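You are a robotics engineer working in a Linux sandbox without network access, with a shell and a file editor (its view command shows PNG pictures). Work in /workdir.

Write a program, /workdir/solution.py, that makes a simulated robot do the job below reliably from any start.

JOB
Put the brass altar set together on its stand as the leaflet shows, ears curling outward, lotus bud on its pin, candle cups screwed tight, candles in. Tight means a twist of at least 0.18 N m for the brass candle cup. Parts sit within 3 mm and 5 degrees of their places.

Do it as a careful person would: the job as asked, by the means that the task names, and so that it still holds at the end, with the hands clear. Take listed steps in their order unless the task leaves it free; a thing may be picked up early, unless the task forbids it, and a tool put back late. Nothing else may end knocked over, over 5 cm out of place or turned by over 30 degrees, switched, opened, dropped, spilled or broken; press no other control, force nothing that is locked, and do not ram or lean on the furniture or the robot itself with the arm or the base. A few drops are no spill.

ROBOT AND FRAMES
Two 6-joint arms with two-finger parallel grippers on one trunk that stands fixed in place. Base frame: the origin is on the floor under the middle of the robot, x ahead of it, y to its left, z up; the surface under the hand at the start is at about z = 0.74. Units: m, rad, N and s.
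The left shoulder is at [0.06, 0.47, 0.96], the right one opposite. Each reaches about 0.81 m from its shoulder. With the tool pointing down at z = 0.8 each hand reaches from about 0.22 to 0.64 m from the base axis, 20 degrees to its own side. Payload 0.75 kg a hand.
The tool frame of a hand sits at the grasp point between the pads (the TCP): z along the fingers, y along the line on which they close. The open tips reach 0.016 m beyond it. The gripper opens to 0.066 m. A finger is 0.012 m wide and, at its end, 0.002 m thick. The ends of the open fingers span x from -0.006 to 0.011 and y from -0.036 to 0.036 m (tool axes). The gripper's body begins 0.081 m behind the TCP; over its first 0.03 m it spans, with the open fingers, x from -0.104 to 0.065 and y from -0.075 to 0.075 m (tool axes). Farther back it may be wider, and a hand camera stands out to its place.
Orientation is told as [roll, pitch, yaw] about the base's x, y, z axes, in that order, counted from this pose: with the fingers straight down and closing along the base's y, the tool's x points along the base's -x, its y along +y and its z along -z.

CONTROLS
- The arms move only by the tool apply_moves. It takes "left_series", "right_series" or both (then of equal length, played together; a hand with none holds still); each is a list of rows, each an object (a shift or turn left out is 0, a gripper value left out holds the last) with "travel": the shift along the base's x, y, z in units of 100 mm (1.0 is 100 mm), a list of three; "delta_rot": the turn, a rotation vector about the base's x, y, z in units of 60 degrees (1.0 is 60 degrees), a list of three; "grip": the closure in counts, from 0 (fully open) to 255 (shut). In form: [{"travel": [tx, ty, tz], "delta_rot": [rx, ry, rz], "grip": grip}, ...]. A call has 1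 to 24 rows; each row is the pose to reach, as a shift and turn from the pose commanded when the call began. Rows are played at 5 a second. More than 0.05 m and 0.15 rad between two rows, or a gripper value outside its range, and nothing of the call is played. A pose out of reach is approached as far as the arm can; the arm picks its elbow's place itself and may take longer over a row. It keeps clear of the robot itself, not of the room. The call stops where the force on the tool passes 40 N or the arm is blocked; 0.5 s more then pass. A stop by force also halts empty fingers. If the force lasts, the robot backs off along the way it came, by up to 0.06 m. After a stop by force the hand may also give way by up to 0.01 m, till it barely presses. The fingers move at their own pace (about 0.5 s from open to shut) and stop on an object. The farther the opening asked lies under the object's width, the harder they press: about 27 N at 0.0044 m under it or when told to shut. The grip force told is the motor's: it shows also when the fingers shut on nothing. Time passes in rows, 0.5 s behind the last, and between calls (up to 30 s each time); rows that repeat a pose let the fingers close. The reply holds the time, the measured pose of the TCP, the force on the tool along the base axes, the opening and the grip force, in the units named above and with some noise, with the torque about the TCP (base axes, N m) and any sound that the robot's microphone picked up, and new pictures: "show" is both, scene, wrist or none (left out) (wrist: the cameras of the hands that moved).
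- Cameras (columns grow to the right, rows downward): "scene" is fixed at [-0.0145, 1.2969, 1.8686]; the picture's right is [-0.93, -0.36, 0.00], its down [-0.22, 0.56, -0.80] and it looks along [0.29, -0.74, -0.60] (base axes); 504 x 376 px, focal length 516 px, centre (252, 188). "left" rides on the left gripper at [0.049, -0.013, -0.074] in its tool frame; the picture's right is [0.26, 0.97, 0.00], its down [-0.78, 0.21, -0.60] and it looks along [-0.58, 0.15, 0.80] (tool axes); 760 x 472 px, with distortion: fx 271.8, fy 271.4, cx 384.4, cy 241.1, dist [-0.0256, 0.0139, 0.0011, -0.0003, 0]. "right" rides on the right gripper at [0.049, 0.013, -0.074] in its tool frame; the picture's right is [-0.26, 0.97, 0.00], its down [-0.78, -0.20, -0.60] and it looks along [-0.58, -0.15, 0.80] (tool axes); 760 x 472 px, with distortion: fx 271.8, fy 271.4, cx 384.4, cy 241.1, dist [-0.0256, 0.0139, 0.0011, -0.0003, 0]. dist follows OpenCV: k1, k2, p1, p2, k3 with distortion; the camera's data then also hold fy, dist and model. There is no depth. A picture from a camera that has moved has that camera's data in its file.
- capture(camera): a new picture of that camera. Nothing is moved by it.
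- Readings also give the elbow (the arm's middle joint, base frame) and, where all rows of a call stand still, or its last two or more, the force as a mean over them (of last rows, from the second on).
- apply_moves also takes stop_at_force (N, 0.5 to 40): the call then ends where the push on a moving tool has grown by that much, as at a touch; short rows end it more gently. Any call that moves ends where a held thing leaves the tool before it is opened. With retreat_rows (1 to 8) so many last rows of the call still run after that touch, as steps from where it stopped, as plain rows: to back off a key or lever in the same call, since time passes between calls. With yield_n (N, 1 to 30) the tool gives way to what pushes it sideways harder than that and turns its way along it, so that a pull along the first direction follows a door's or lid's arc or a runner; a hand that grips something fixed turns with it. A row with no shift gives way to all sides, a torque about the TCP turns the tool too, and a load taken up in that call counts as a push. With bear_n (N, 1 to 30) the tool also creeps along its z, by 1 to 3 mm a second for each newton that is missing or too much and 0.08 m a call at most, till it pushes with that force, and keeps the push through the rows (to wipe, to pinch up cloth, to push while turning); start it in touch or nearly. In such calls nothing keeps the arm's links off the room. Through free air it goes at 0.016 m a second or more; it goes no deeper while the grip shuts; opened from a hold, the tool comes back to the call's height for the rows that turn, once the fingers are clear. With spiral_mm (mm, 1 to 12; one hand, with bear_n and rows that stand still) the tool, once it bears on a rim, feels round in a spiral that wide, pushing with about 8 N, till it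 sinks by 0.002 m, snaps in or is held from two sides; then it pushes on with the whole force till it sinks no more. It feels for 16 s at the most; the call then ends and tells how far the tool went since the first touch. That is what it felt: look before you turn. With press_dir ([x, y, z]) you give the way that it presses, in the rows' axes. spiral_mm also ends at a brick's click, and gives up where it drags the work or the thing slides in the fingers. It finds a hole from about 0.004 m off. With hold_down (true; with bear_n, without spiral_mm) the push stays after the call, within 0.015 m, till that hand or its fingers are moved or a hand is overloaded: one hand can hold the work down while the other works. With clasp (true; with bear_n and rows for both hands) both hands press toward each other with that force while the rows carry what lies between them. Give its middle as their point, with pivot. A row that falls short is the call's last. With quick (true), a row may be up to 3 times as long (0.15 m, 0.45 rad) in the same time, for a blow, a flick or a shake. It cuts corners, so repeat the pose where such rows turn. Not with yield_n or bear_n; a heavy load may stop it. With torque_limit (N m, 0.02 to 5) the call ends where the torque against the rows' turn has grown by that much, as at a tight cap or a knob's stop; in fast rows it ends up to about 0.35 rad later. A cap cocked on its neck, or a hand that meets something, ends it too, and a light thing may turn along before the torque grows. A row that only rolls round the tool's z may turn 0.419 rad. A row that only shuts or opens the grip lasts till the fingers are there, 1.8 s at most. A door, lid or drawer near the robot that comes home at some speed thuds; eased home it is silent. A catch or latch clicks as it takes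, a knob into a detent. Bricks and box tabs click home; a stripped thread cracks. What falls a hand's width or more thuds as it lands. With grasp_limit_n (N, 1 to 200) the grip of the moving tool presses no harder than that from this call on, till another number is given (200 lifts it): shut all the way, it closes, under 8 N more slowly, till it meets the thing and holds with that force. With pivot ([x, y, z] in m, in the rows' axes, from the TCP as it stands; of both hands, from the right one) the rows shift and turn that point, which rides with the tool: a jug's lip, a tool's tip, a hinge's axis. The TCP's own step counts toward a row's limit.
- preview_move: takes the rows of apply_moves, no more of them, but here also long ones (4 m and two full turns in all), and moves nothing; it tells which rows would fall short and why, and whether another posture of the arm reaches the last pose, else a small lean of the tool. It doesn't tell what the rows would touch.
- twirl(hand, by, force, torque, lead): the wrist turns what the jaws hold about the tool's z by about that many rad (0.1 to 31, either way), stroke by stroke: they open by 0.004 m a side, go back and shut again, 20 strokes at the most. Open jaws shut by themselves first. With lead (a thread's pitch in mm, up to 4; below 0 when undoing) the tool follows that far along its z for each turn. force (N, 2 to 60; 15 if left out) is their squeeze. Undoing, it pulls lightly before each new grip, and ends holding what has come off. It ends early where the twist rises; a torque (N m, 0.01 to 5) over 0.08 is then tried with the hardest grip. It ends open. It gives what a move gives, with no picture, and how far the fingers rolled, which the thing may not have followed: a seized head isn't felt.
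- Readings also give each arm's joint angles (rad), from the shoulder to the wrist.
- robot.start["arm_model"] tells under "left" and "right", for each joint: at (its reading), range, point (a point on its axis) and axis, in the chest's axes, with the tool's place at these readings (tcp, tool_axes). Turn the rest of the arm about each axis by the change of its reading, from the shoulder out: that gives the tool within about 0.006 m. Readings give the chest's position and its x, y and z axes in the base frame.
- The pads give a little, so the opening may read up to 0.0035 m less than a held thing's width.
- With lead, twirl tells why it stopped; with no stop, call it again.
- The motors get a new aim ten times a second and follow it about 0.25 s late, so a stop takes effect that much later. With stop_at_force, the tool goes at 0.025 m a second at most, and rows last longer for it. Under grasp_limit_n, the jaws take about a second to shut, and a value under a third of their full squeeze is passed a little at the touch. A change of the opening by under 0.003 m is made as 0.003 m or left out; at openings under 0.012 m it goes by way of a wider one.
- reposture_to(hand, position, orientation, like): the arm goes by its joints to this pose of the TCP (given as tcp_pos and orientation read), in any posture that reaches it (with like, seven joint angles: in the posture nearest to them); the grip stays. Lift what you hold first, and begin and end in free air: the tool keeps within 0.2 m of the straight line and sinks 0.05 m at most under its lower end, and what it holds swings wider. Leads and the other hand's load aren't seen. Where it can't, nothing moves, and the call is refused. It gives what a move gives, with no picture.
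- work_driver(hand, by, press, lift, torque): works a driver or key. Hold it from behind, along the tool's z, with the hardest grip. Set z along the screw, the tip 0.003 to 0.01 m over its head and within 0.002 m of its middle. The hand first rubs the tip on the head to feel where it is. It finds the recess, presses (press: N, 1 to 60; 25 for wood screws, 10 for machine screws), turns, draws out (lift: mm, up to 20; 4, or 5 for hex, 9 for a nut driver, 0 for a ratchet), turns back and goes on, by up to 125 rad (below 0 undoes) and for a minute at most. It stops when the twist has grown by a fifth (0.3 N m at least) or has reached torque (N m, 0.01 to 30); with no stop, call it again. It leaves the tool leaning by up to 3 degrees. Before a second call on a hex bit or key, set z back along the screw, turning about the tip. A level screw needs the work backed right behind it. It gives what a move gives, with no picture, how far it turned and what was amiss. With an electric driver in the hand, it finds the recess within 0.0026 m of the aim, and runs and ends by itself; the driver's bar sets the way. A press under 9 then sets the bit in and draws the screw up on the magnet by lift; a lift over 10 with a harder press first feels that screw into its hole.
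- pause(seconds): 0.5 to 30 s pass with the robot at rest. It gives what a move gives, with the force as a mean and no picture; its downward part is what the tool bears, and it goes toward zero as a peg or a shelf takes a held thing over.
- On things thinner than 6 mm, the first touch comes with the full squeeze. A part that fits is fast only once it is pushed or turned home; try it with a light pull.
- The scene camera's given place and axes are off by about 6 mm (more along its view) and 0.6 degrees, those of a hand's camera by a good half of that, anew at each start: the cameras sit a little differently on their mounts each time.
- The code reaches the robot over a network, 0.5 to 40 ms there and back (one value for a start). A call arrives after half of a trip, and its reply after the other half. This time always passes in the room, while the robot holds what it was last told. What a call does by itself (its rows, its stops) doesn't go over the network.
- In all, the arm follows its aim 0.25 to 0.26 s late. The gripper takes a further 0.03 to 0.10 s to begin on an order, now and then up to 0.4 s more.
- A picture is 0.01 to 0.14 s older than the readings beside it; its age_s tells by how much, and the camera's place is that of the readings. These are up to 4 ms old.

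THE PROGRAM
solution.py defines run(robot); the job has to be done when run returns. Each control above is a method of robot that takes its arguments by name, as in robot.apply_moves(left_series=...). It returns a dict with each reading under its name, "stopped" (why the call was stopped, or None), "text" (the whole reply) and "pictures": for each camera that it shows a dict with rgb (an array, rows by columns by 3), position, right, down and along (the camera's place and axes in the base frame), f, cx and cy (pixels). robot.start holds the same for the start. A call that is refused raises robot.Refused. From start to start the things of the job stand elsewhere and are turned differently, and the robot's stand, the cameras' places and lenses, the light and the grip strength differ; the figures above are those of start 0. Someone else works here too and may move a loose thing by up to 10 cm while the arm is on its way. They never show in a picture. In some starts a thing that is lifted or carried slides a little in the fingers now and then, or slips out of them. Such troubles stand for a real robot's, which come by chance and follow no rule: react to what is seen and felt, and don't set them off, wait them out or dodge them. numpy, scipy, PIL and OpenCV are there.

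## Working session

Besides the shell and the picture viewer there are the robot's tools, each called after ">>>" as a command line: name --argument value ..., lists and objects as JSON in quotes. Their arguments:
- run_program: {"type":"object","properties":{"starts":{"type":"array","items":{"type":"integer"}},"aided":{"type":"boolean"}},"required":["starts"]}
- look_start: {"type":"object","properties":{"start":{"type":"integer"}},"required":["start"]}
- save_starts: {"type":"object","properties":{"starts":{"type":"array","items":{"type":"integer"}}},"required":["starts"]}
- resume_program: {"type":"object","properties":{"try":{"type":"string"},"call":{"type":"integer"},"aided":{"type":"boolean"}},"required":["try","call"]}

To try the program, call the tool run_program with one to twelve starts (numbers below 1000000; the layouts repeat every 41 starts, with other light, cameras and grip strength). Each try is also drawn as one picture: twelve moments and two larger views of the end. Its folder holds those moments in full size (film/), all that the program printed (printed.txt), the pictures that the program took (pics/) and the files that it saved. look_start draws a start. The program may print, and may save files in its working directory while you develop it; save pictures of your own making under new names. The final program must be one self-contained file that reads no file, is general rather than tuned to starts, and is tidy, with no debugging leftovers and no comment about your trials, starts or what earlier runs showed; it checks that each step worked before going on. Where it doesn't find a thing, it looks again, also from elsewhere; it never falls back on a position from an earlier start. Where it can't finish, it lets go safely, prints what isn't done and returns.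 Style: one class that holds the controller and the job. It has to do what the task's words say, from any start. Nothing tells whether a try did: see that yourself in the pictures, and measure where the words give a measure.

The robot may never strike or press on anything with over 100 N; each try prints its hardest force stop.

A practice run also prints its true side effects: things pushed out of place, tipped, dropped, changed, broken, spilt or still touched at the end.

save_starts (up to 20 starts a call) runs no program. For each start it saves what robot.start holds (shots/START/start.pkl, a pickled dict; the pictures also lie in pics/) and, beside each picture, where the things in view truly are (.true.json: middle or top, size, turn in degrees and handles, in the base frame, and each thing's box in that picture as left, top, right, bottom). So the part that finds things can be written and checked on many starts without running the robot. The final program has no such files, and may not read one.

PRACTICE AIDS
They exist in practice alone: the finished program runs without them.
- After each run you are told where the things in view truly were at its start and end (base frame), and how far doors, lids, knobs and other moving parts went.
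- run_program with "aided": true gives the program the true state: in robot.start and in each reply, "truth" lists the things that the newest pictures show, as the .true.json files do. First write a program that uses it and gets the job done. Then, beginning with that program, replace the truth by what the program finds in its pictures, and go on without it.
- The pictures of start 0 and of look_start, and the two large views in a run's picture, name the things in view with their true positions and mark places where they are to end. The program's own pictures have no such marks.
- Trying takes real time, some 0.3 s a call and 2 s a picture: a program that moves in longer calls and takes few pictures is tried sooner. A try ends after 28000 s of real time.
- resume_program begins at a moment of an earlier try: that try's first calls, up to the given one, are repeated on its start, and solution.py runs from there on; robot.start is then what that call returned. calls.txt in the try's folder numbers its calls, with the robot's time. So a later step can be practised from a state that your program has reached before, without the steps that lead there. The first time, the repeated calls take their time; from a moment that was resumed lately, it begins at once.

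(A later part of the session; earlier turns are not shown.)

```bash
cd /workdir && wc -l src/* dev/overlay.py && cat build.sh && cat src/a_head.py src/b_shapes.py
```

```text
  161 src/a_head.py
  135 src/b_shapes.py
  266 src/c_vision.py
  120 src/d_grasps.py
  123 src/e_estimate.py
  132 src/f_find.py
  162 src/g_plan.py
   86 src/h_motion.py
  150 src/i_work.py
   80 dev/overlay.py
 1415 total
#!/bin/bash
cd /workdir
if [ -z "$1" ]; then cat src/[a-z]_*.py > solution.py; else cat src/[a-z]_*.py dev/overlay.py dev/$1.py > solution.py; fi
python3 -m pyflakes solution.py 2>/dev/null | head; python3 -c "import ast;ast.parse(open('/workdir/solution.py').read())"; wc -l solution.py
"""Puts the brass altar set together on its stand with two soft arms and their hand cameras."""
import itertools
from types import SimpleNamespace as Record

import cv2
import numpy as np
from numpy.linalg import inv, norm
from scipy.linalg import block_diag
from scipy.optimize import linear_sum_assignment
from scipy.spatial import ConvexHull
from scipy.spatial.transform import Rotation

MM = 0.001
DEG = np.pi / 180
TABLE = 0.74
UP = np.array([0.0, 0.0, 1.0])


# ---------------------------------------------------------------- rigid frames

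def frame(place=(0, 0, 0), axes=np.eye(3)):
    """Homogeneous frames from places and axes; both may be stacks."""
    place, axes = np.asarray(place, float), np.asarray(axes, float)
    pose = np.zeros(np.broadcast_shapes(place.shape[:-1], axes.shape[:-2]) + (4, 4))
    pose[..., :3, :3], pose[..., :3, 3], pose[..., 3, 3] = axes, place, 1
    return pose


def turn(vector):
    return Rotation.from_rotvec(np.reshape(vector, (-1, 3))).as_matrix().reshape(np.shape(vector) + (3,))


def euler(order, *angles):
    """Axes after turns about the named axes, each taken along by the turns before it."""
    axes = np.eye(3)
    for name, angle in zip(order, angles):
        cross, angle = np.cross(np.eye(3), np.eye(3)['XYZ'.index(name)]), np.asarray(angle)[..., None, None]
        axes = axes @ (np.eye(3) + np.sin(angle) * cross + (1 - np.cos(angle)) * (cross @ cross))
    return axes


def upright(x, y, z, yaw=0.0):
    return frame(np.stack(np.broadcast_arrays(x, y, z), -1), euler('Z', yaw))


def pointing(tilt, heading, roll=0.0):
    """Tool axes with the fingers tilted from straight down toward a heading."""
    return euler('ZYZ', heading, np.pi - tilt, roll)


def carry(pose, points):
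    return np.asarray(points) @ pose[..., :3, :3].swapaxes(-1, -2) + pose[..., None, :3, 3]


def shifted(pose, shift):
    return frame(pose[..., :3, 3] + shift, pose[..., :3, :3])


def nudged(pose, step):
    """The pose after a shift and a turn about its own origin, both in the outer axes."""
    return frame(pose[..., :3, 3] + step[..., :3], turn(step[..., 3:]) @ pose[..., :3, :3])


def gap(goal, pose):
    """The step that nudges pose onto goal."""
    rotation = Rotation.from_matrix(goal[..., :3, :3] @ pose[..., :3, :3].swapaxes(-1, -2))
    return np.concatenate([goal[..., :3, 3] - pose[..., :3, 3], rotation.as_rotvec()], -1)


def wrap(angle):
    return (angle + np.pi) % (2 * np.pi) - np.pi


# ---------------------------------------------------------------- arm kinematics

def make_arm(side, start):
    """Link lengths, joint senses and ranges of one arm, taken from the robot's own description."""
    model = start['arm_model'][side]
    index = [i for i, axis in enumerate(model['axis']) if norm(axis) > 0.5]
    points, axes = np.array(model['point'])[index], np.array(model['axis'])[index]
    upper, fore, hand = points[2] - points[1], points[4] - points[2], model['tcp'] - points[4]
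    sense = np.sign([axes[0, 2], 1, 1, axes[3] @ fore, 1, axes[5] @ hand])
    outward = np.cross(axes[1], UP)
    return Record(
        side=side, index=index, sense=sense, shoulder=points[1] + start['chest position'],
        upper=norm(upper), fore=norm(fore), hand=norm(hand),
        crank=np.arctan2(upper @ outward, upper[2]) - model['at'][index[1]],
        limits=np.sort(np.array(model['range'])[index] * sense[:, None]).T)


def forward(arm, q):
    """Tool poses for joint angles: waist, shoulder, elbow, forearm roll, wrist pitch, wrist roll."""
    waist, shoulder, elbow, *wrist = np.moveaxis(q, -1, 0)
    fore = euler('ZY', waist, shoulder + elbow)
    axes = fore @ euler('ZYZ', *wrist)
    upper = euler('ZY', waist, shoulder + arm.crank)
    return frame(arm.shoulder + arm.upper * upper[..., 2] + arm.fore * fore[..., 2] + arm.hand * axes[..., 2], axes)


def inverse(arm, pose, near=np.zeros(6)):
    """Joint angles for tool poses, the wrist on the branch nearer to `near`; the elbow is straight out of reach."""
    x, y, z = np.moveaxis(pose[..., :3, 3] - arm.hand * pose[..., :3, 2] - arm.shoulder, -1, 0)
    span = np.sqrt(x * x + y * y + z * z)
    bend = np.arccos(np.clip((span ** 2 - arm.upper ** 2 - arm.fore ** 2) / (2 * arm.upper * arm.fore), -1, 1))
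    lean = np.arccos(z / span) - np.arctan2(arm.fore * np.sin(bend), arm.upper + arm.fore * np.cos(bend))
    waist = np.arctan2(y, x)
    m = euler('ZY', waist, lean + bend).swapaxes(-1, -2) @ pose[..., :3, :3]
    roll = np.arctan2(m[..., 1, 2], m[..., 0, 2])
    twist = wrap(np.arctan2(m[..., 1, 0] - m[..., 0, 1], m[..., 0, 0] + m[..., 1, 1]) - roll)
    flip = abs(wrap(roll - near[..., 3])) > np.pi / 2
    pitch = np.arccos(np.clip(m[..., 2, 2], -1, 1)) * (1 - 2 * flip)
    return np.stack([waist, lean - arm.crank, bend + arm.crank,
                     wrap(roll + np.pi * flip), pitch, wrap(twist + np.pi * flip)], -1)


def wrist_loads(q):
    """Smoothed sense of the hand's weight on the three wrist joints, which takes up their play."""
    fore = euler('ZY', q[..., 0], q[..., 1] + q[..., 2])
    pitch = (fore @ euler('ZY', q[..., 3], 0))[..., 1]
    axes = fore @ euler('ZYZ', q[..., 3], q[..., 4], q[..., 5])
    moment = np.cross(axes @ HAND_WEIGHT, -UP)
    loads = np.stack([(moment * axis).sum(-1) for axis in (fore[..., 2], pitch, axes[..., 2])], -1)
    return np.tanh(loads / 0.03)


HAND_WEIGHT = 7.8 * np.array([-0.01, 0.0, 0.09])
JOINTS, BASE, PLAY, SLACK = slice(0, 6), slice(6, 12), slice(12, 15), slice(15, 21)
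ARM_DOUBT = np.r_[np.array([1.5, 1, 1, 3, 3, 3.5]) * DEG, np.array([5, 5, 2]) * MM, [0.4 * DEG] * 3,
                  [0.6 * DEG] * 3, [0.8 * MM] * 3, [0.25 * DEG] * 3]
LAGS = np.array([[0, -0.9, -0.4, 0, 0, 0], [0.2, 0.6, 0.45, 0.3, 0.3, 0.3]]).T * DEG  # each joint's sag and friction
LAG_DOUBT = np.array([[0.1, 0.8, 0.6, 0.35, 0.5, 0.2], [0.08, 0.22, 0.17, 0.12, 0.12, 0.12]]).T * DEG


def joint_errors(errors, q):
    return errors[JOINTS] + np.concatenate([0 * q[..., :3], errors[PLAY] * wrist_loads(q)], -1)


def base_error(arm, errors):
    return nudged(frame(arm.shoulder), errors[BASE]) @ frame(-arm.shoulder)


def true_pose(arm, q, errors=None):
    """Where the tool really is at joint readings q."""
    errors = arm.errors if errors is None else errors
    return nudged(base_error(arm, errors) @ forward(arm, q + joint_errors(errors, q)), errors[SLACK])


def joints_for(arm, pose, near=np.zeros(6)):
    """The joint readings at which the tool really has this pose."""
    q = inverse(arm, inv(base_error(arm, arm.errors)) @ nudged(pose, -arm.errors[SLACK]), near)
    return q - joint_errors(arm.errors, q - arm.errors[JOINTS])


def read_arm(arm, reply):
    """Joint readings, refined by the finer reading of the tool's pose, and that pose."""
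    q = np.array(reply[arm.side + '_joint angles'])[arm.index] * arm.sense
    pose = frame(reply[arm.side + '_tcp_pos'], euler('ZYX', *reply[arm.side + '_orientation'][::-1]) @ pointing(0, 0))
    weight = np.array([1, 1, 1, 0.1, 0.1, 0.1]) * 10
    here = forward(arm, q)
    slope = gap(forward(arm, q + 1e-5 * np.eye(6)), here).T / 1e-5 * weight[:, None]
    return q + np.linalg.solve(slope.T @ slope + np.eye(6), slope.T @ (gap(pose, here) * weight)), pose


# ---------------------------------------------------------------- shapes of the parts (mm, origin under the middle)

TURNED = {  # convex pieces as (radius, height) outlines, and the radii of the circles on the top face
    'bell': ([[(22.8, 0), (23.1, 8.4), (18, 17.3), (9.2, 25.7)], [(9.2, 25.7), (10.6, 26.8), (10.9, 30)]], [3.5]),
    'vase': ([[(11.5, 0), (11.8, 1.5), (9.5, 4.9)], [(9.5, 4.9), (14.8, 14.4), (16.4, 22.8), (16.3, 28.6), (13.9, 33), (7.2, 39)],
              [(7.2, 39), (10.4, 42), (11, 45)]], [3.1]),
    'pan': ([[(11.4, 0), (28.8, 8.3), (28.8, 14.5)]], [26.5, 9, 3.1]),
    'neck': ([[(10, 0), (10.4, 3), (7.1, 5.2)], [(7.1, 5.2), (11.1, 7.8), (11.8, 15.9), (7.2, 19.7)],
              [(7.2, 19.7), (10.4, 21), (10.4, 24)]], [3]),
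    'cup': ([[(12.2, 0), (13.1, 1.4), (13, 28)], [(13, 28), (15.6, 33.1), (15.5, 34)]], [8.1]),
    'bud': ([[(9.8, 0), (10.3, 1), (8.2, 3.4)],
             [(8.2, 3.4), (11.4, 8.2), (12.6, 16), (11.4, 23.6), (5.6, 32), (0.8, 37)]], []),
    'candle': ([[(6.5, 0), (6.5, 57.4), (3, 63)]], []),
}
ROD_SPAN, ROD_TOP, FOOT_TOP, PLATE_TOP = 135, 161, 36, 38.8
SOCKET_SPAN, SOCKET_TOP, POT_TOP = 48.6, 62, 74
SLOTS, CANDLE_HOLES, CANDLE_SEAT, HOLDER_TOP = (12, 67.7), (-38, -82), 4, 20
THREADED = ('bell', 'vase', 'pan', 'neck')
EAR_OUTER = [(-5.3, 0), (-3.6, 11.6), (2.5, 23.6), (12, 32.9), (22, 38.9)]
EAR_INNER = [(5.4, 0), (7.4, 12.1), (12.6, 23.8), (18.5, 29.3), (23.8, 34.5)]
SIGNS = list(itertools.product((-1, 1), repeat=2))


def ring(radius, z, x=0, y=0, count=28):
    angles = np.arange(count) * 2 * np.pi / count
    return np.c_[x + radius * np.cos(angles), y + radius * np.sin(angles), np.full(count, float(z))]


def lathe(outline, x=0, y=0, count=28):
    return np.vstack([ring(radius, z, x, y, count) for radius, z in outline])


def oblong(a, b, z, x=0, y=0):
    return np.array([[x - a, y - b, z], [x + a, y - b, z], [x + a, y + b, z], [x - a, y + b, z]], float)


def block(levels, x=0, y=0):
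    """A stack of oblongs, each (half length, half width, height) and, if its corners are cut, by how much."""
    return np.vstack([oblong(a - i, b - j, z, x, y) for a, b, z, *cut in levels
                      for i, j in ([(0, *cut), (*cut, 0)] if cut else [(0, 0)])])


def prism(points, half_width):
    return np.array([[x, y, z] for x, z in points for y in (-half_width, half_width)], float)


def make_shape(solids, marks=(), rim_only=False):
    """Edges, faces and bounding primitives of a union of convex solids, with flat loops drawn on it."""
    solids = [np.asarray(solid, float) * MM for solid in solids]
    hulls = [ConvexHull(solid) for solid in solids]
    planes = [hull.equations[np.unique(hull.equations.round(5), axis=0, return_index=True)[1]] for hull in hulls]
    ends, normals = [], []
    for solid, hull in zip(solids, hulls):
        face, corner = np.nonzero(hull.neighbors > np.arange(len(hull.neighbors))[:, None])
        pairs = solid[hull.simplices[face[:, None], (corner[:, None] + [1, 2]) % 3]]
        sides = hull.equations[np.c_[face, hull.neighbors[face, corner]], :3]
        probes = pairs.mean(1, keepdims=True) + (0.4 * sides - 0.3 * sides[:, ::-1]) * MM
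        buried = np.any([(probes @ plane[:, :3].T + plane[:, 3]).max(-1) < 0 for plane in planes], (0, 2))
        keep = ((sides[:, 0] * sides[:, 1]).sum(1) < 0.9999) & ~buried
        ends.append(pairs[keep])
        normals.append(sides[keep])
    sharp = [(sides[:, 0] * sides[:, 1]).sum(1) < 0.65 for sides in normals]
    for loop in marks:
        ends.append(np.stack([loop, np.roll(loop, -1, 0)], 1) * MM)
        normals.append(np.tile(UP, (len(loop), 2, 1)))
        sharp.append(np.ones(len(loop), bool))
    low, high = np.array([s.min(0) for s in solids]), np.array([s.max(0) for s in solids])
    centres, halves, middle = (low + high) / 2, (high - low) / 2, (low.min(0) + high.max(0)) / 2
    turned = [norm((s - c)[:, :2], axis=1).max() < 1.01 * h[:2].min() for s, c, h in zip(solids, centres, halves)]
    corners = np.vstack(solids)
    return Record(solids=solids, corners=corners, planes=np.vstack(planes),
                  first=np.cumsum([0] + [len(p) for p in planes[:-1]]), ends=np.vstack(ends),
                  normals=np.vstack(normals), sharp=np.concatenate(sharp), rim_only=rim_only,
                  centres=centres, halves=halves, rounding=halves[:, 0] * turned,
                  middle=middle, radius=norm(corners - middle, axis=1).max())


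def make_shapes():
    shapes = {}
    for kind, (pieces, circles) in TURNED.items():
        top = pieces[-1][-1][1]
        shapes[kind] = make_shape([lathe(piece, count=36) for piece in pieces], [ring(r, top) for r in circles])
    rods = (-ROD_SPAN, ROD_SPAN)
    shapes['stand'] = make_shape(
        [block([(183.8 - inset, 63.9 - inset, z, 1.5)
                for inset, z in ((0.9, 7.7), (0, 9.7), (0, 22.2), (0.4, 23.7), (1.5, 24.8), (3, 25.2))]),
         block([(50.7, 38, 25.2), (50.7, 38, 28.5)]), block([(46, 32, 28.5), (46, 32, PLATE_TOP)])]
        + [lathe([(34, 25.2), (34, 29.7), (26.2, FOOT_TOP)], x, count=40) for x in rods]
        + [lathe([(2.9, FOOT_TOP), (2.9, ROD_TOP)], x, count=16) for x in rods],
        [ring(5.6, PLATE_TOP, 28 * i, 16 * j, 16) for i, j in SIGNS])
    shapes['holder'] = make_shape([block([(100, 22, 0), (100, 22, 20)])], [oblong(4, 7.2, 20, x) for x in SLOTS])
    shapes['pot'] = make_shape(
        [block([(40, 26, 47), (40, 26, POT_TOP)]), block([(35.2, 22, 25.8, 3.6), (41.5, 28, 37.6, 5.8), (42, 27.9, 48.1, 5.8)])]
        + [block([(41, 0.7, 71), (41, 0.7, 73.8)], 0, 26.5 * i) for i in (-1, 1)]
        + [block([(9.8, 10.7, 45), (9.8, 10.7, SOCKET_TOP)], 47 * i) for i in (-1, 1)]
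        + [lathe(piece, 28 * i, 16 * j, 12) for i, j in SIGNS
           for piece in ([(3.6, 0), (4.4, 9.6)], [(4.4, 9.6), (6.6, 21.5), (7.3, 25.8)])],
        [oblong(36.1, 21.7, POT_TOP)] + [oblong(4.5, 6.4, SOCKET_TOP, SOCKET_SPAN * i) for i in (-1, 1)])
    shapes['lid'] = make_shape(
        [block([(35.2, 19.8, 0), (35.2, 19.8, 6.5)]),
         block([(39.5, 26.6, 6, 5.2), (39.5, 26.6, 11.1, 5.2), (33.8, 21.3, 20, 4.5), (22.4, 14.5, 27, 5.3), (9.5, 9.5, 30.4, 2)]),
         lathe([(10.7, 27), (10.7, 39.4)]), lathe([(2.6, 39.4), (2.6, 48.5), (2, 50.3)], count=12)])
    shapes['ear'] = make_shape(
        [block([(3, 4.9, -14.5), (3.8, 6, -11.9), (3.8, 6, 0)]), prism(ring(4.8, 0, 25.9, 38.4, 16)[:, :2], 8)]
        + [prism(EAR_OUTER[i:i + 2] + EAR_INNER[i:i + 2], 7.7) for i in range(4)], rim_only=True)
    return shapes


def finger_solids(opening):
    """Blade, heel and root of both fingers in tool axes; their inner faces close in toward the tips."""
    def slab(points):
        return np.array([[x, opening / MM / 2 + 0.099 * (15 - z) + side * thick, z]
                         for x, z, thick in points for side in (0, 1)])
    blade = slab([(-2.6, 15.3, 1.8), (7.1, 15.3, 1.8), (16.1, -30.5, 17.6), (19.5, -44, 19.7), (-26.9, -51.6, 20)])
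    heel = slab([(x, z, 19.7) for x, z, _ in ring(9.6, 0, 16.5, -50, 16)])
    root = slab([(-26.9, -51.6, 19.7), (16.9, -51.6, 19.7), (16.9, -81, 21), (-22.4, -81, 21)])
    return [solid * [1, side, 1] for solid in (blade, heel, root) for side in (1, -1)]


def distance_to(shape, points):
    """Distance of points, given in the shape's axes, from the boxes and cylinders round its pieces."""
    beyond = abs(points[..., None, :] - shape.centres) - shape.halves
    flat = np.maximum(beyond[..., :2] + shape.rounding[:, None], 0)
    side = np.hypot(flat[..., 0], flat[..., 1]) - shape.rounding
    return np.hypot(np.maximum(side, 0), np.maximum(beyond[..., 2], 0)).min(-1)


def rests(kind):
    """The poses, but for their place, in which a part is laid out on the table."""
    if kind == 'ear':
        ways = frame(8 * MM * UP, euler('X', np.array([90, -90]) * DEG))
        return (upright(0, 0, TABLE, np.arange(0, 360, 12) * DEG)[:, None] @ ways).reshape(-1, 4, 4)
    return upright(0, 0, TABLE, np.arange(0, 180, 180 if kind in TURNED else 6 if kind == 'holder' else 12) * DEG)
```

```bash
cd /workdir && cat src/c_vision.py src/d_grasps.py
```

```text
# ---------------------------------------------------------------- pictures

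def camera_pose(picture):
    axes = np.array([picture['right'], picture['down'], picture['along']], float).T
    return frame(picture['position'], Rotation.from_matrix(axes).as_matrix())


def make_view(picture):
    """A picture with its lens, its log colours, their slopes, and how much warmer than the table each pixel is."""
    logs = cv2.GaussianBlur(np.log(picture['rgb'].astype(np.float32) + 25), (0, 0), 0.7)
    warmth = logs[..., 0] - logs[..., 2]
    table = np.median(np.append(warmth[(warmth < -0.03) & (logs[..., 1] > np.log(100))], -0.25))
    colours = logs * 3 ** 0.5 + logs.mean(2, keepdims=True) * (3 ** -0.5 - 3 ** 0.5)
    soft = cv2.GaussianBlur(colours, (0, 0), 0.8)
    return Record(rgb=picture['rgb'], colours=colours, foreground=np.clip((warmth - float(table) - 0.15) / 0.35, 0, 1),
                  slopes=[cv2.Sobel(soft, cv2.CV_32F, i, 1 - i, scale=0.25) for i in (1, 0)],
                  focal=np.array([picture['f'], picture.get('fy', picture['f'])]),
                  centre=np.array([picture['cx'], picture['cy']]), lens=np.array(picture.get('dist', np.zeros(5))),
                  free=np.ones(warmth.shape, np.float32))


def pixels(view, points):
    """Pixels of points given in the camera's axes; points far outside the field of view stay outside."""
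    flat = points[..., :2] / np.maximum(points[..., 2:], 1e-3)
    x, y = flat[..., 0], flat[..., 1]
    k1, k2, p1, p2, _ = view.lens
    square = np.minimum(x * x + y * y, 4)
    gain = 1 + k1 * square + k2 * square ** 2 + np.clip(2 * p1 * y + 2 * p2 * x, -0.1, 0.1)
    return np.stack([x * gain + p2 * square, y * gain + p1 * square], -1) * view.focal + view.centre


def project(view, points):
    return pixels(view, (points - view.pose[:3, 3]) @ view.pose[:3, :3])


def sample(image, spots):
    """Bilinear samples at a 2-D array of pixels; zero outside the picture."""
    return cv2.remap(image, np.clip(spots, -9, 9999).astype(np.float32), None, cv2.INTER_LINEAR)


def silhouette(view, solids, pose):
    """The pixels that convex solids cover."""
    covered = np.zeros(view.free.shape, np.uint8)
    for solid in solids:
        points = carry(inv(view.pose) @ pose, solid)
        front, back = points[points[:, 2] >= 0.004], points[points[:, 2] < 0.004]
        if len(front):
            share = (front[:, None, 2:] - 0.004) / (front[:, None, 2:] - back[:, 2:])
            points = np.vstack([front, (front[:, None] + share * (back - front[:, None])).reshape(-1, 3)])
            points = points / points[:, 2:]
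            loop = points[cv2.convexHull(points[:, :2].astype(np.float32), returnPoints=False)[:, 0]]
            loop = np.linspace(loop, np.roll(loop, -1, 0), 12, endpoint=False, axis=1).reshape(-1, 3)
            cv2.fillPoly(covered, [(np.clip(pixels(view, loop), -2e4, 2e4) * 16).astype(np.int32)], 1, shift=4)
    return covered


def hidden(shape, points, eye):
    """Which points the shape hides from the eye, all in the shape's axes."""
    here = points @ shape.planes[:, :3].T + shape.planes[:, 3]
    there = shape.planes[:, :3] @ eye + shape.planes[:, 3]
    with np.errstate(divide='ignore', invalid='ignore'):
        share = here / (here - there)
    enter = np.maximum.reduceat(np.where(here > 0, np.where(there > 0, 2, share), 0), shape.first, axis=1)
    leave = np.minimum.reduceat(np.where((here <= 0) & (there > 0), share, 1), shape.first, axis=1)
    return (enter < leave).any(1)


def outline(view, shape, pose, others=(), spacing=3.0, rim_only=False):
    """Evenly spaced points on the visible edges of a shape, with their pixels and outward normals."""
    eye = carry(inv(pose), view.pose[None, :3, 3])[0]
    facing = ((eye - shape.ends[:, :1]) * shape.normals).sum(2) > 0
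    limb = facing[:, 0] != facing[:, 1]
    rim_only = rim_only or shape.rim_only
    edges = np.nonzero(limb if rim_only else limb | (facing[:, 0] & shape.sharp))[0]
    start, along = shape.ends[edges, 0], shape.ends[edges, 1] - shape.ends[edges, 0]
    sight = start + along / 2 - eye
    counts = norm(np.cross(along, sight), axis=1) / np.maximum((sight ** 2).sum(1), 9e-4) * view.focal[0] / spacing
    marks = np.arange(0.5, counts.sum() - 1e-6)
    i = np.searchsorted(np.cumsum(counts), marks)
    points = start[i] + along[i] * (1 - (np.cumsum(counts)[i] - marks) / counts[i])[:, None]
    outward = shape.normals[edges[i]].sum(1)
    outward /= norm(outward, axis=1)[:, None] + 1e-9
    across = np.cross(along[i], points - eye)
    across *= (np.where((across * outward).sum(1) < 0, -1, 1) / (norm(across, axis=1) + 1e-12))[:, None]
    spots = project(view, carry(pose, points))
    keep = sample(view.free, spots[None])[0] > 0.99 if len(i) else np.zeros(0, bool)
    keep[keep] = ~hidden(shape, (points + 2e-4 * outward)[keep], eye)
    if rim_only:
        keep[keep] = ~hidden(shape, (eye + 3 * (points + 3e-4 * across - eye))[keep], eye)
    for other, place in others:
        relative = inv(place) @ pose
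        origin = carry(relative, eye[None])[0]
        ends = carry(relative, points + 2e-4 * outward)
        rays = ends - origin
        share = np.clip((rays @ (other.middle - origin)) / (rays * rays).sum(1), 0, 1)
        near = keep & (norm(origin + share[:, None] * rays - other.middle, axis=1) < other.radius)
        if near.any():
            keep[near] = ~hidden(other, ends[near], origin)
    points, spots = points[keep], spots[keep]
    tangent = project(view, carry(pose, points + 1e-3 * along[i][keep])) - spots
    normals = tangent[:, ::-1] * [1, -1] / (norm(tangent, axis=1)[:, None] + 1e-12)
    side = ((project(view, carry(pose, points + 1e-4 * across[keep])) - spots) * normals).sum(1)
    return Record(points=points, spots=spots, normals=normals * np.where(side < 0, -1, 1)[:, None],
                  limb=limb[edges[i]][keep], share=keep.mean() if len(keep) else 0.0)


def edges_near(view, line, reach):
    """Offsets and strengths of the colour steps along each normal of an outline."""
    steps = np.arange(-reach, reach + 0.01, 0.5)
    normals = line.normals[:, None]
    spots, tangents = line.spots[:, None] + steps[:, None] * normals, normals[..., ::-1] * [-1, 1]
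    change = sum(sample(view.colours, spots + 0.7 * normals + k * tangents)
                 - sample(view.colours, spots - 0.7 * normals + k * tangents) for k in (-1, 0, 1)) / 3
    size = norm(change, axis=2) * (sample(view.free, spots) > 0.99)
    before, at, after = size[:, :-2], size[:, 1:-1], size[:, 2:]
    peak = (at >= before) & (at > after) & (before > 0) & (after > 0)
    fine = np.clip((before - after) / np.minimum(before - 2 * at + after, -1e-6), -1, 1) / 4
    return steps[1:-1] + fine, peak * (at ** 2 / (at ** 2 + 0.15 ** 2)) ** 2


def pull(edges, at, width):
    """How far, and how surely, the picture's edges pull outline points that have moved by `at`."""
    offsets, strengths = edges
    offsets = offsets - at[:, None]
    weights = strengths * np.exp(-0.5 * (offsets / width) ** 2)
    total = weights.sum(1)
    return (weights * offsets).sum(1) / (total + 1e-9), total / (total + 0.25)


def pixel_slopes(view, pose, line):
    """Pixel shift along each normal for a step of the thing (shift, and turn about its origin)."""
    axes, levers = view.pose[:3, :3], line.points @ pose[:3, :3].T
    points = (pose[:3, 3] + levers - view.pose[:3, 3]) @ axes
    flat = line.normals * view.focal / points[:, 2:]
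    shift = np.c_[flat, -(flat * points[:, :2]).sum(1) / points[:, 2]] @ axes.T
    return np.c_[shift, np.cross(levers, shift)]


def lever(offset):
    """Turns a step about one point into the same step about a point that lies `offset` from it."""
    matrix = np.eye(6)
    matrix[:3, 3:] = np.cross(np.eye(3), offset).T
    return matrix


def contrast(view, line, poses, depth=2.0):
    """For each pose: summed foreground inside less outside the outline, and the number of points seen."""
    spots = project(view, carry(poses, line.points))
    seen = sample(view.free, spots)
    step = sample(view.foreground, spots - depth * line.normals) - sample(view.foreground, spots + depth * line.normals)
    return (step * seen).sum(1), seen.sum(1)


def edginess(view, line, poses):
    """For each pose: summed strength of the colour steps across the outline, and the number of points seen."""
    spots = project(view, carry(poses, line.points))
    seen = sample(view.free, spots)
    x, y = (sample(slope, spots) for slope in view.slopes)
    nx, ny = line.normals[:, :1], line.normals[:, 1:]
    across, along = ((x * nx + y * ny) ** 2).sum(2), ((y * nx - x * ny) ** 2).sum(2)
    return (np.maximum(across - 2 * along, 0) / (across + 0.15 ** 2) * seen).sum(1), seen.sum(1)


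def match(views, shape, poses, others=(), measures=(contrast, edginess), spacing=4.0):
    """How well the pictures show the shape at each of some nearby poses (0 to 1), and on how many points."""
    base = poses[norm(poses[:, :3, 3] - poses[:, :3, 3].mean(0), axis=1).argmin()]
    score, count = np.zeros(len(poses)), np.zeros(len(poses))
    for measure in measures:
        total, count = np.zeros(len(poses)), np.zeros(len(poses))
        for view in views:
            line = outline(view, shape, base, others, spacing, rim_only=measure is contrast)
            if len(line.points) >= 6:
                value, seen = measure(view, line, poses)
                total, count = total + value, count + seen
        score += total / (count + 8) / len(measures)
    return score, count


def lattice(*ranges):
    """All combinations of evenly spaced values; each range is (half extent, step)."""
    axes = [np.arange(-round(extent / step), round(extent / step) + 1) * step for extent, step in ranges]
    return np.stack(np.meshgrid(*axes, indexing='ij'), -1).reshape(-1, len(axes))


def seek(view, shape, pose, spread, others):
    """The step, within what the covariance `spread` allows, that brings an outline near the picture's edges."""
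    random, stiffness = np.random.default_rng(0), inv(spread)
    step, cloud = np.zeros(6), spread
    size = shape.halves.max(0).min() * view.focal[0] / norm(carry(pose, shape.middle[None])[0] - view.pose[:3, 3])
    for _ in range(9):
        line = outline(view, shape, nudged(pose, step), others, spacing=4 + size / 8)
        if len(line.points) < 8:
            break
        slopes = pixel_slopes(view, nudged(pose, step), line)
        blur = np.sqrt(((slopes @ cloud) * slopes).sum(1).mean())
        if blur < 1.2:
            break
        rim = outline(view, shape, nudged(pose, step), others, spacing=4 + size / 8, rim_only=True)
        steps = step + 1.3 * random.standard_normal((500, 6)) @ np.linalg.cholesky(cloud).T
        poses = nudged(pose, steps)
        score = edginess(view, line, poses)[0] / len(line.points) - 0.004 * ((steps @ stiffness) * steps).sum(1)
        if len(rim.points):
            score += contrast(view, rim, poses, np.clip(blur / 2, 2, 2 + size / 2))[0] / (len(rim.points) + 10)
        best = steps[np.argsort(-score)[:25]]
        step = best[:4].mean(0)
        cloud = (best - step).T @ (best - step) / len(best) + 0.03 * cloud
    return step


def fit(view, shape, pose, spread, others=()):
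    """Aligns a shape with a picture: the step, the information gained, and the share of its edges that show."""
    stiffness, step = inv(spread), seek(view, shape, pose, spread, others)
    for width in (2.0, 1.2, 0.9):
        moved, before = nudged(pose, step), step
        line = outline(view, shape, moved, others, spacing=2.5)
        if len(line.points) < 12:
            return Record(step=np.zeros(6), information=np.zeros((6, 6)), support=0.0, count=0, surprise=0.0, share=0.0)
        edges, slopes = edges_near(view, line, np.ceil(3 * width)), pixel_slopes(view, moved, line)
        for _ in range(3):
            offsets, weights = pull(edges, slopes @ (step - before), width)
            weighted = slopes.T * weights / (3 * width ** 2)
            step = step + np.linalg.solve(weighted @ slopes + stiffness, weighted @ offsets - stiffness @ step)
    return Record(step=step, information=weighted @ slopes, support=(weights * (abs(offsets) < 1)).mean(),
                  count=len(weights), surprise=np.sqrt(step @ stiffness @ step), share=line.share)


GRID = 2.5 * MM
GROUND = np.stack(np.meshgrid(np.arange(0.12, 0.86, GRID), np.arange(-0.76, 0.76, GRID), [0.0], indexing='ij'), -1)[:, :, 0]


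def occupancy(views, height):
    """A map of the table that is high where all views show foreground at this height, and low where one doesn't."""
    points, total, weight = GROUND + height * UP, 0, 0
    for view in views:
        spots = project(view, points)
        seen = sample(view.unexplained, spots) * np.minimum(0.3 / norm(points - view.pose[:3, 3], axis=2), 1) ** 2
        total, weight = total + seen * sample(view.foreground, spots), weight + seen
    return (((total + 0.03) / (weight + 0.06)) ** 2).astype(np.float32)


def footprint(shape, axes):
    """A filter that answers to the shape's outline from above, with free table round it."""
    half = int((shape.radius + norm(shape.middle)) / GRID) + 8
    inside = np.zeros((2 * half + 1, 2 * half + 1), np.uint8)
    for solid in shape.solids:
        cells = ((solid @ axes.T)[:, 1::-1] / GRID + half) * 16
        cv2.fillConvexPoly(inside, cv2.convexHull(cells.astype(np.int32)), 1, shift=4)
    around = cv2.dilate(inside, cv2.getStructuringElement(cv2.MORPH_ELLIPSE, (11, 11))) - inside
    return (inside / inside.sum() - around / around.sum()).astype(np.float32)


def clearest(views, point, count=7):
    """The views that show a point from nearest by."""
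    worth = [sample(view.free, project(view, point + lattice(*[(0.012, 0.012)] * 3))[None]).mean()
             / norm(point - view.pose[:3, 3]) for view in views]
    return [views[i] for i in np.argsort(worth)[::-1][:count] if worth[i] > 0]


def bore_shows(views, shape, pose):
    """How much darker than the face round it the middle of a part's top is (0 to 1)."""
    points = carry(pose, np.vstack([ring(1.2, 0, count=4), ring(6.5, 0, count=8)]) * MM + shape.corners[:, 2].max() * UP)
    spots = [project(view, points)[None] for view in views]
    shades = [sample(view.colours, at)[0].sum(1) for view, at in zip(views, spots) if sample(view.free, at).min() > 0.99]
    return np.median([np.clip(np.median(shade[4:]) - shade[:4].min(), 0, 1) for shade in shades]) if shades else 0.5


# ---------------------------------------------------------------- grasps and the room that a hand needs

ORDER = ('bell', 'vase', 'pan', 'neck', 'cup', 'pot', 'ear', 'lid', 'bud', 'candle')
STACK = {'bell': 36, 'vase': 66, 'pan': 111, 'neck': 126, 'cup': 150}
POT_SEAT, LID_RIM, KNOB_TOP, PIN_TOP, EAR_PEG, CUP_TOP, CUP_DEPTH = 28, 6, 39.4, 50, 14.5, 34, 16
ROUND_GRIPS = {  # height of the TCP over the part's foot and the part's width (mm), and the squeeze (N)
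    'bell': (21, 46, 200), 'vase': (33, 34, 200), 'pan': (21.5, 58, 200), 'neck': (21, 24, 200), 'cup': (22, 31, 200),
    'bud': (24, 27, 200), 'candle': (50, 13, 14), 'lid': (51, 22, 200)}
BACK_OFF, LIFT, HOVER = 55 * MM, 45 * MM, 20 * MM
UNFIT, RELAY_COST, TIGHT = 100.0, 7.0, 0.18
PARK = np.array([0, -15, 100, 0, 75, 0]) * DEG
TOUR = (  # the left tool's place, tilt, inward heading and roll for each picture of the table; mirrored for the right
    (0.37, 0.17, 1, -20, -20, -10), (0.33, 0.24, 1, -15, 30, 0), (0.39, 0.28, 1, -25, 40, -10),
    (0.35, 0.21, 1, -25, 80, -10), (0.48, 0.27, 1, -20, 70, 10), (0.48, 0.25, 1, -25, 90, -30),
    (0.44, 0.40, 1, -15, 60, -30), (0.40, 0.28, 1.02, 25, 55, 0))
IN_HAND = np.array([1.5 * MM, 0.6 * MM, 1.5 * MM, 2 * DEG, 4 * DEG, 2 * DEG])
SEARCH = np.array([(0, 0), (0, 0), (1.5, 0), (-1.5, 0), (0, 1.5), (0, -1.5), (2, 2), (-2, -2), (2, -2), (-2, 2)]) * MM


def pad_grasp(point, closing, approach, pad=(2, 0, 9.5)):
    """The tool pose that lays a point of the pads, given in mm, on a point of a part."""
    axes = np.c_[np.cross(closing, approach), closing, approach]
    return frame((point - axes @ pad) * MM, axes)


def make_grasps(kind):
    """Tool poses in the part's frame, with the part's width, the squeeze and a dislike for each."""
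    grasps = []
    if kind in ROUND_GRIPS:
        height, width, squeeze = ROUND_GRIPS[kind]
        tilts = np.array([0, 12, 22, 30, 37, 44, 51, 58] + [68, 78] * (kind == 'candle')) * DEG
        for tilt, heading in itertools.product(tilts, np.arange(0, 180, 15 if kind == 'lid' else 180) * DEG):
            ahead = 7 * np.sin(tilt) - 2 * np.cos(tilt)
            pose = upright(0, 0, 0, heading) @ frame(np.array([-ahead, 0, height]) * MM, pointing(tilt, 0))
            grasps.append((pose, width, squeeze, (tilt - 40 * DEG) ** 2))
    elif kind == 'pot':
        for tilt in np.arange(-40, 41, 10) * DEG:
            _, closing, approach = pointing(tilt, 0).T
            grasps.append((pad_grasp(np.array([0, 0, 57]), closing, approach, (2, 0, 12)), 55, 200, tilt ** 2))
        for tilt, side in itertools.product(np.arange(0, 41, 10) * DEG, (-1, 1)):
            _, closing, approach = pointing(tilt, side * np.pi / 2).T
            point = np.array([46.6, side * 10 * np.sin(tilt), 55 + 7 * np.sin(tilt)])
            grasps.append((pad_grasp(point, closing, approach, (2, 0, 12)), 21, 200, 2.5))
    else:
        normal, along, side = euler('Y', 26 * DEG)[:, 0], euler('Y', 26 * DEG)[:, 2], np.array([0, 1, 0])
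        for sign, angle in itertools.product((-1, 1), np.arange(-105, 106, 15) * DEG):
            approach = np.sin(angle) * side - np.cos(angle) * along
            inset = np.sign(angle) * 4.5 * abs(np.sin(2 * angle))
            grasps.append((pad_grasp(np.array([4.8, -inset, 18.1]), sign * normal, approach), 11, 200, 0.3))
            if abs(angle) < 70 * DEG:
                approach = pointing(angle, 0)[:, 2]
                grasps.append((pad_grasp(np.array([4.8, 0, 18.1]), sign * side, approach), 16, 200, 0.3 * angle ** 2))
    poses, widths, squeezes, dislikes = map(np.array, zip(*grasps))
    yaws = np.arange(0, 360, 7.5 if kind in TURNED else 360 if kind == 'ear' else 180) * DEG
    return Record(poses=poses, widths=widths * MM, squeezes=squeezes, dislikes=dislikes, turns=upright(0, 0, 0, yaws))


def hand_spheres():
    """Spheres that fill the shut hand: centres, radii, and the side to which each moves as the hand opens."""
    spheres = []
    for z, side in itertools.product((14.5, 10, 5, 0, -7, -15, -25, -37, -51, -68), (-1, 1)):
        radius = min(1.2 + 0.17 * (15 - z), 10)
        low, high = max(-4 - 0.34 * (15 - z), -27) + radius, min(9 + 0.22 * (15 - z), 25) - radius
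        spheres += [(x, side * (radius + 0.099 * (15 - z)), z, radius, side) for x in np.linspace(low, high, 3)]
    spheres += [(0, y, -98, 24, 0) for y in (-56, -28, 0, 28, 56)]
    spheres += [(x, y, z, radius, 0) for y in (-12, 12)
                for x, z, radius in ((48, -92, 24), (24, -100, 24), (-40, -112, 25), (-80, -113, 28))]
    spheres += [(0, 0, z, 45, 0) for z in (-135, -170, -205)]
    spheres = np.array(spheres, float)
    return Record(centres=spheres[:, :3] * MM, radii=spheres[:, 3] * MM, sides=spheres[:, 4])


HAND = hand_spheres()


def arm_spheres(arm, q, openings):
    """Centres and radii of spheres on the hand and the forearm."""
    tools = true_pose(arm, q)
    centres = HAND.centres + np.multiply.outer(np.multiply.outer(openings, HAND.sides), [0, 0.5, 0])
    wrist = tools[..., :3, 3] - arm.hand * tools[..., :3, 2]
    fore = euler('ZY', q[..., 0], q[..., 1] + q[..., 2])[..., 2]
    forearm = wrist[..., None, :] - fore[..., None, :] * np.array([0.05, 0.1, 0.16])[:, None]
    return np.concatenate([carry(tools, centres), forearm], -2), np.r_[HAND.radii, [0.04] * 3]


def clearances(centres, radii, obstacles, far=0.03):
    """For each obstacle, the least distance of each set of spheres from it, up to `far`."""
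    gaps = []
    for shape, pose in obstacles:
        points = (centres - pose[:3, 3]) @ pose[:3, :3]
        low, high = shape.corners.min(0), shape.corners.max(0)
        near = (abs(points - (low + high) / 2) < (high - low) / 2 + radii[:, None] + far).all(-1)
        distance = np.full(near.shape, np.inf)
        distance[near] = distance_to(shape, points[near])
        gaps.append(np.minimum((distance - radii).min(-1), far))
    return np.array(gaps)


def strain(arm, q):
    """How awkward joint paths (paths, waypoints, joints) are for straight moves; UNFIT where they can't be done."""
    bend, pitch = q[..., 2] - arm.crank, abs(q[..., 4])
    margin = np.minimum(q - arm.limits[0], arm.limits[1] - q).min(-1)
    unfit = ((bend < 16 * DEG) | (bend > 150 * DEG) | (pitch < 12 * DEG) | (margin < 1.2 * DEG)).any(-1)
    unfit |= (abs(np.diff(q[..., 3::2], axis=-2)) > 55 * DEG).any((-2, -1))
    cost = (np.maximum(50 * DEG - bend, 0) / (25 * DEG)) ** 2 + (np.maximum(bend - 120 * DEG, 0) / (20 * DEG)) ** 2
    cost += (np.maximum(30 * DEG - pitch, 0) / (14 * DEG)) ** 2 + 0.1 * (q[..., 3] ** 2 + q[..., 5] ** 2)
    cost += (np.maximum(8 * DEG - margin, 0) / (7 * DEG)) ** 2
    return np.where(unfit, UNFIT, cost.max(-1))


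def handling_path(tools, away, rise):
    """The waypoints of a grasp or a release: along `away` while empty, straight up and down while loaded."""
    empty = [shifted(tools, share * BACK_OFF * away) for share in (1, 0.45, 0)]
    return np.stack(empty + [shifted(tools, share * rise * UP) for share in (0.3, 0.65, 1)], -3)


def open_for(width):
    return np.minimum(width + 16 * MM, 0.066)
```

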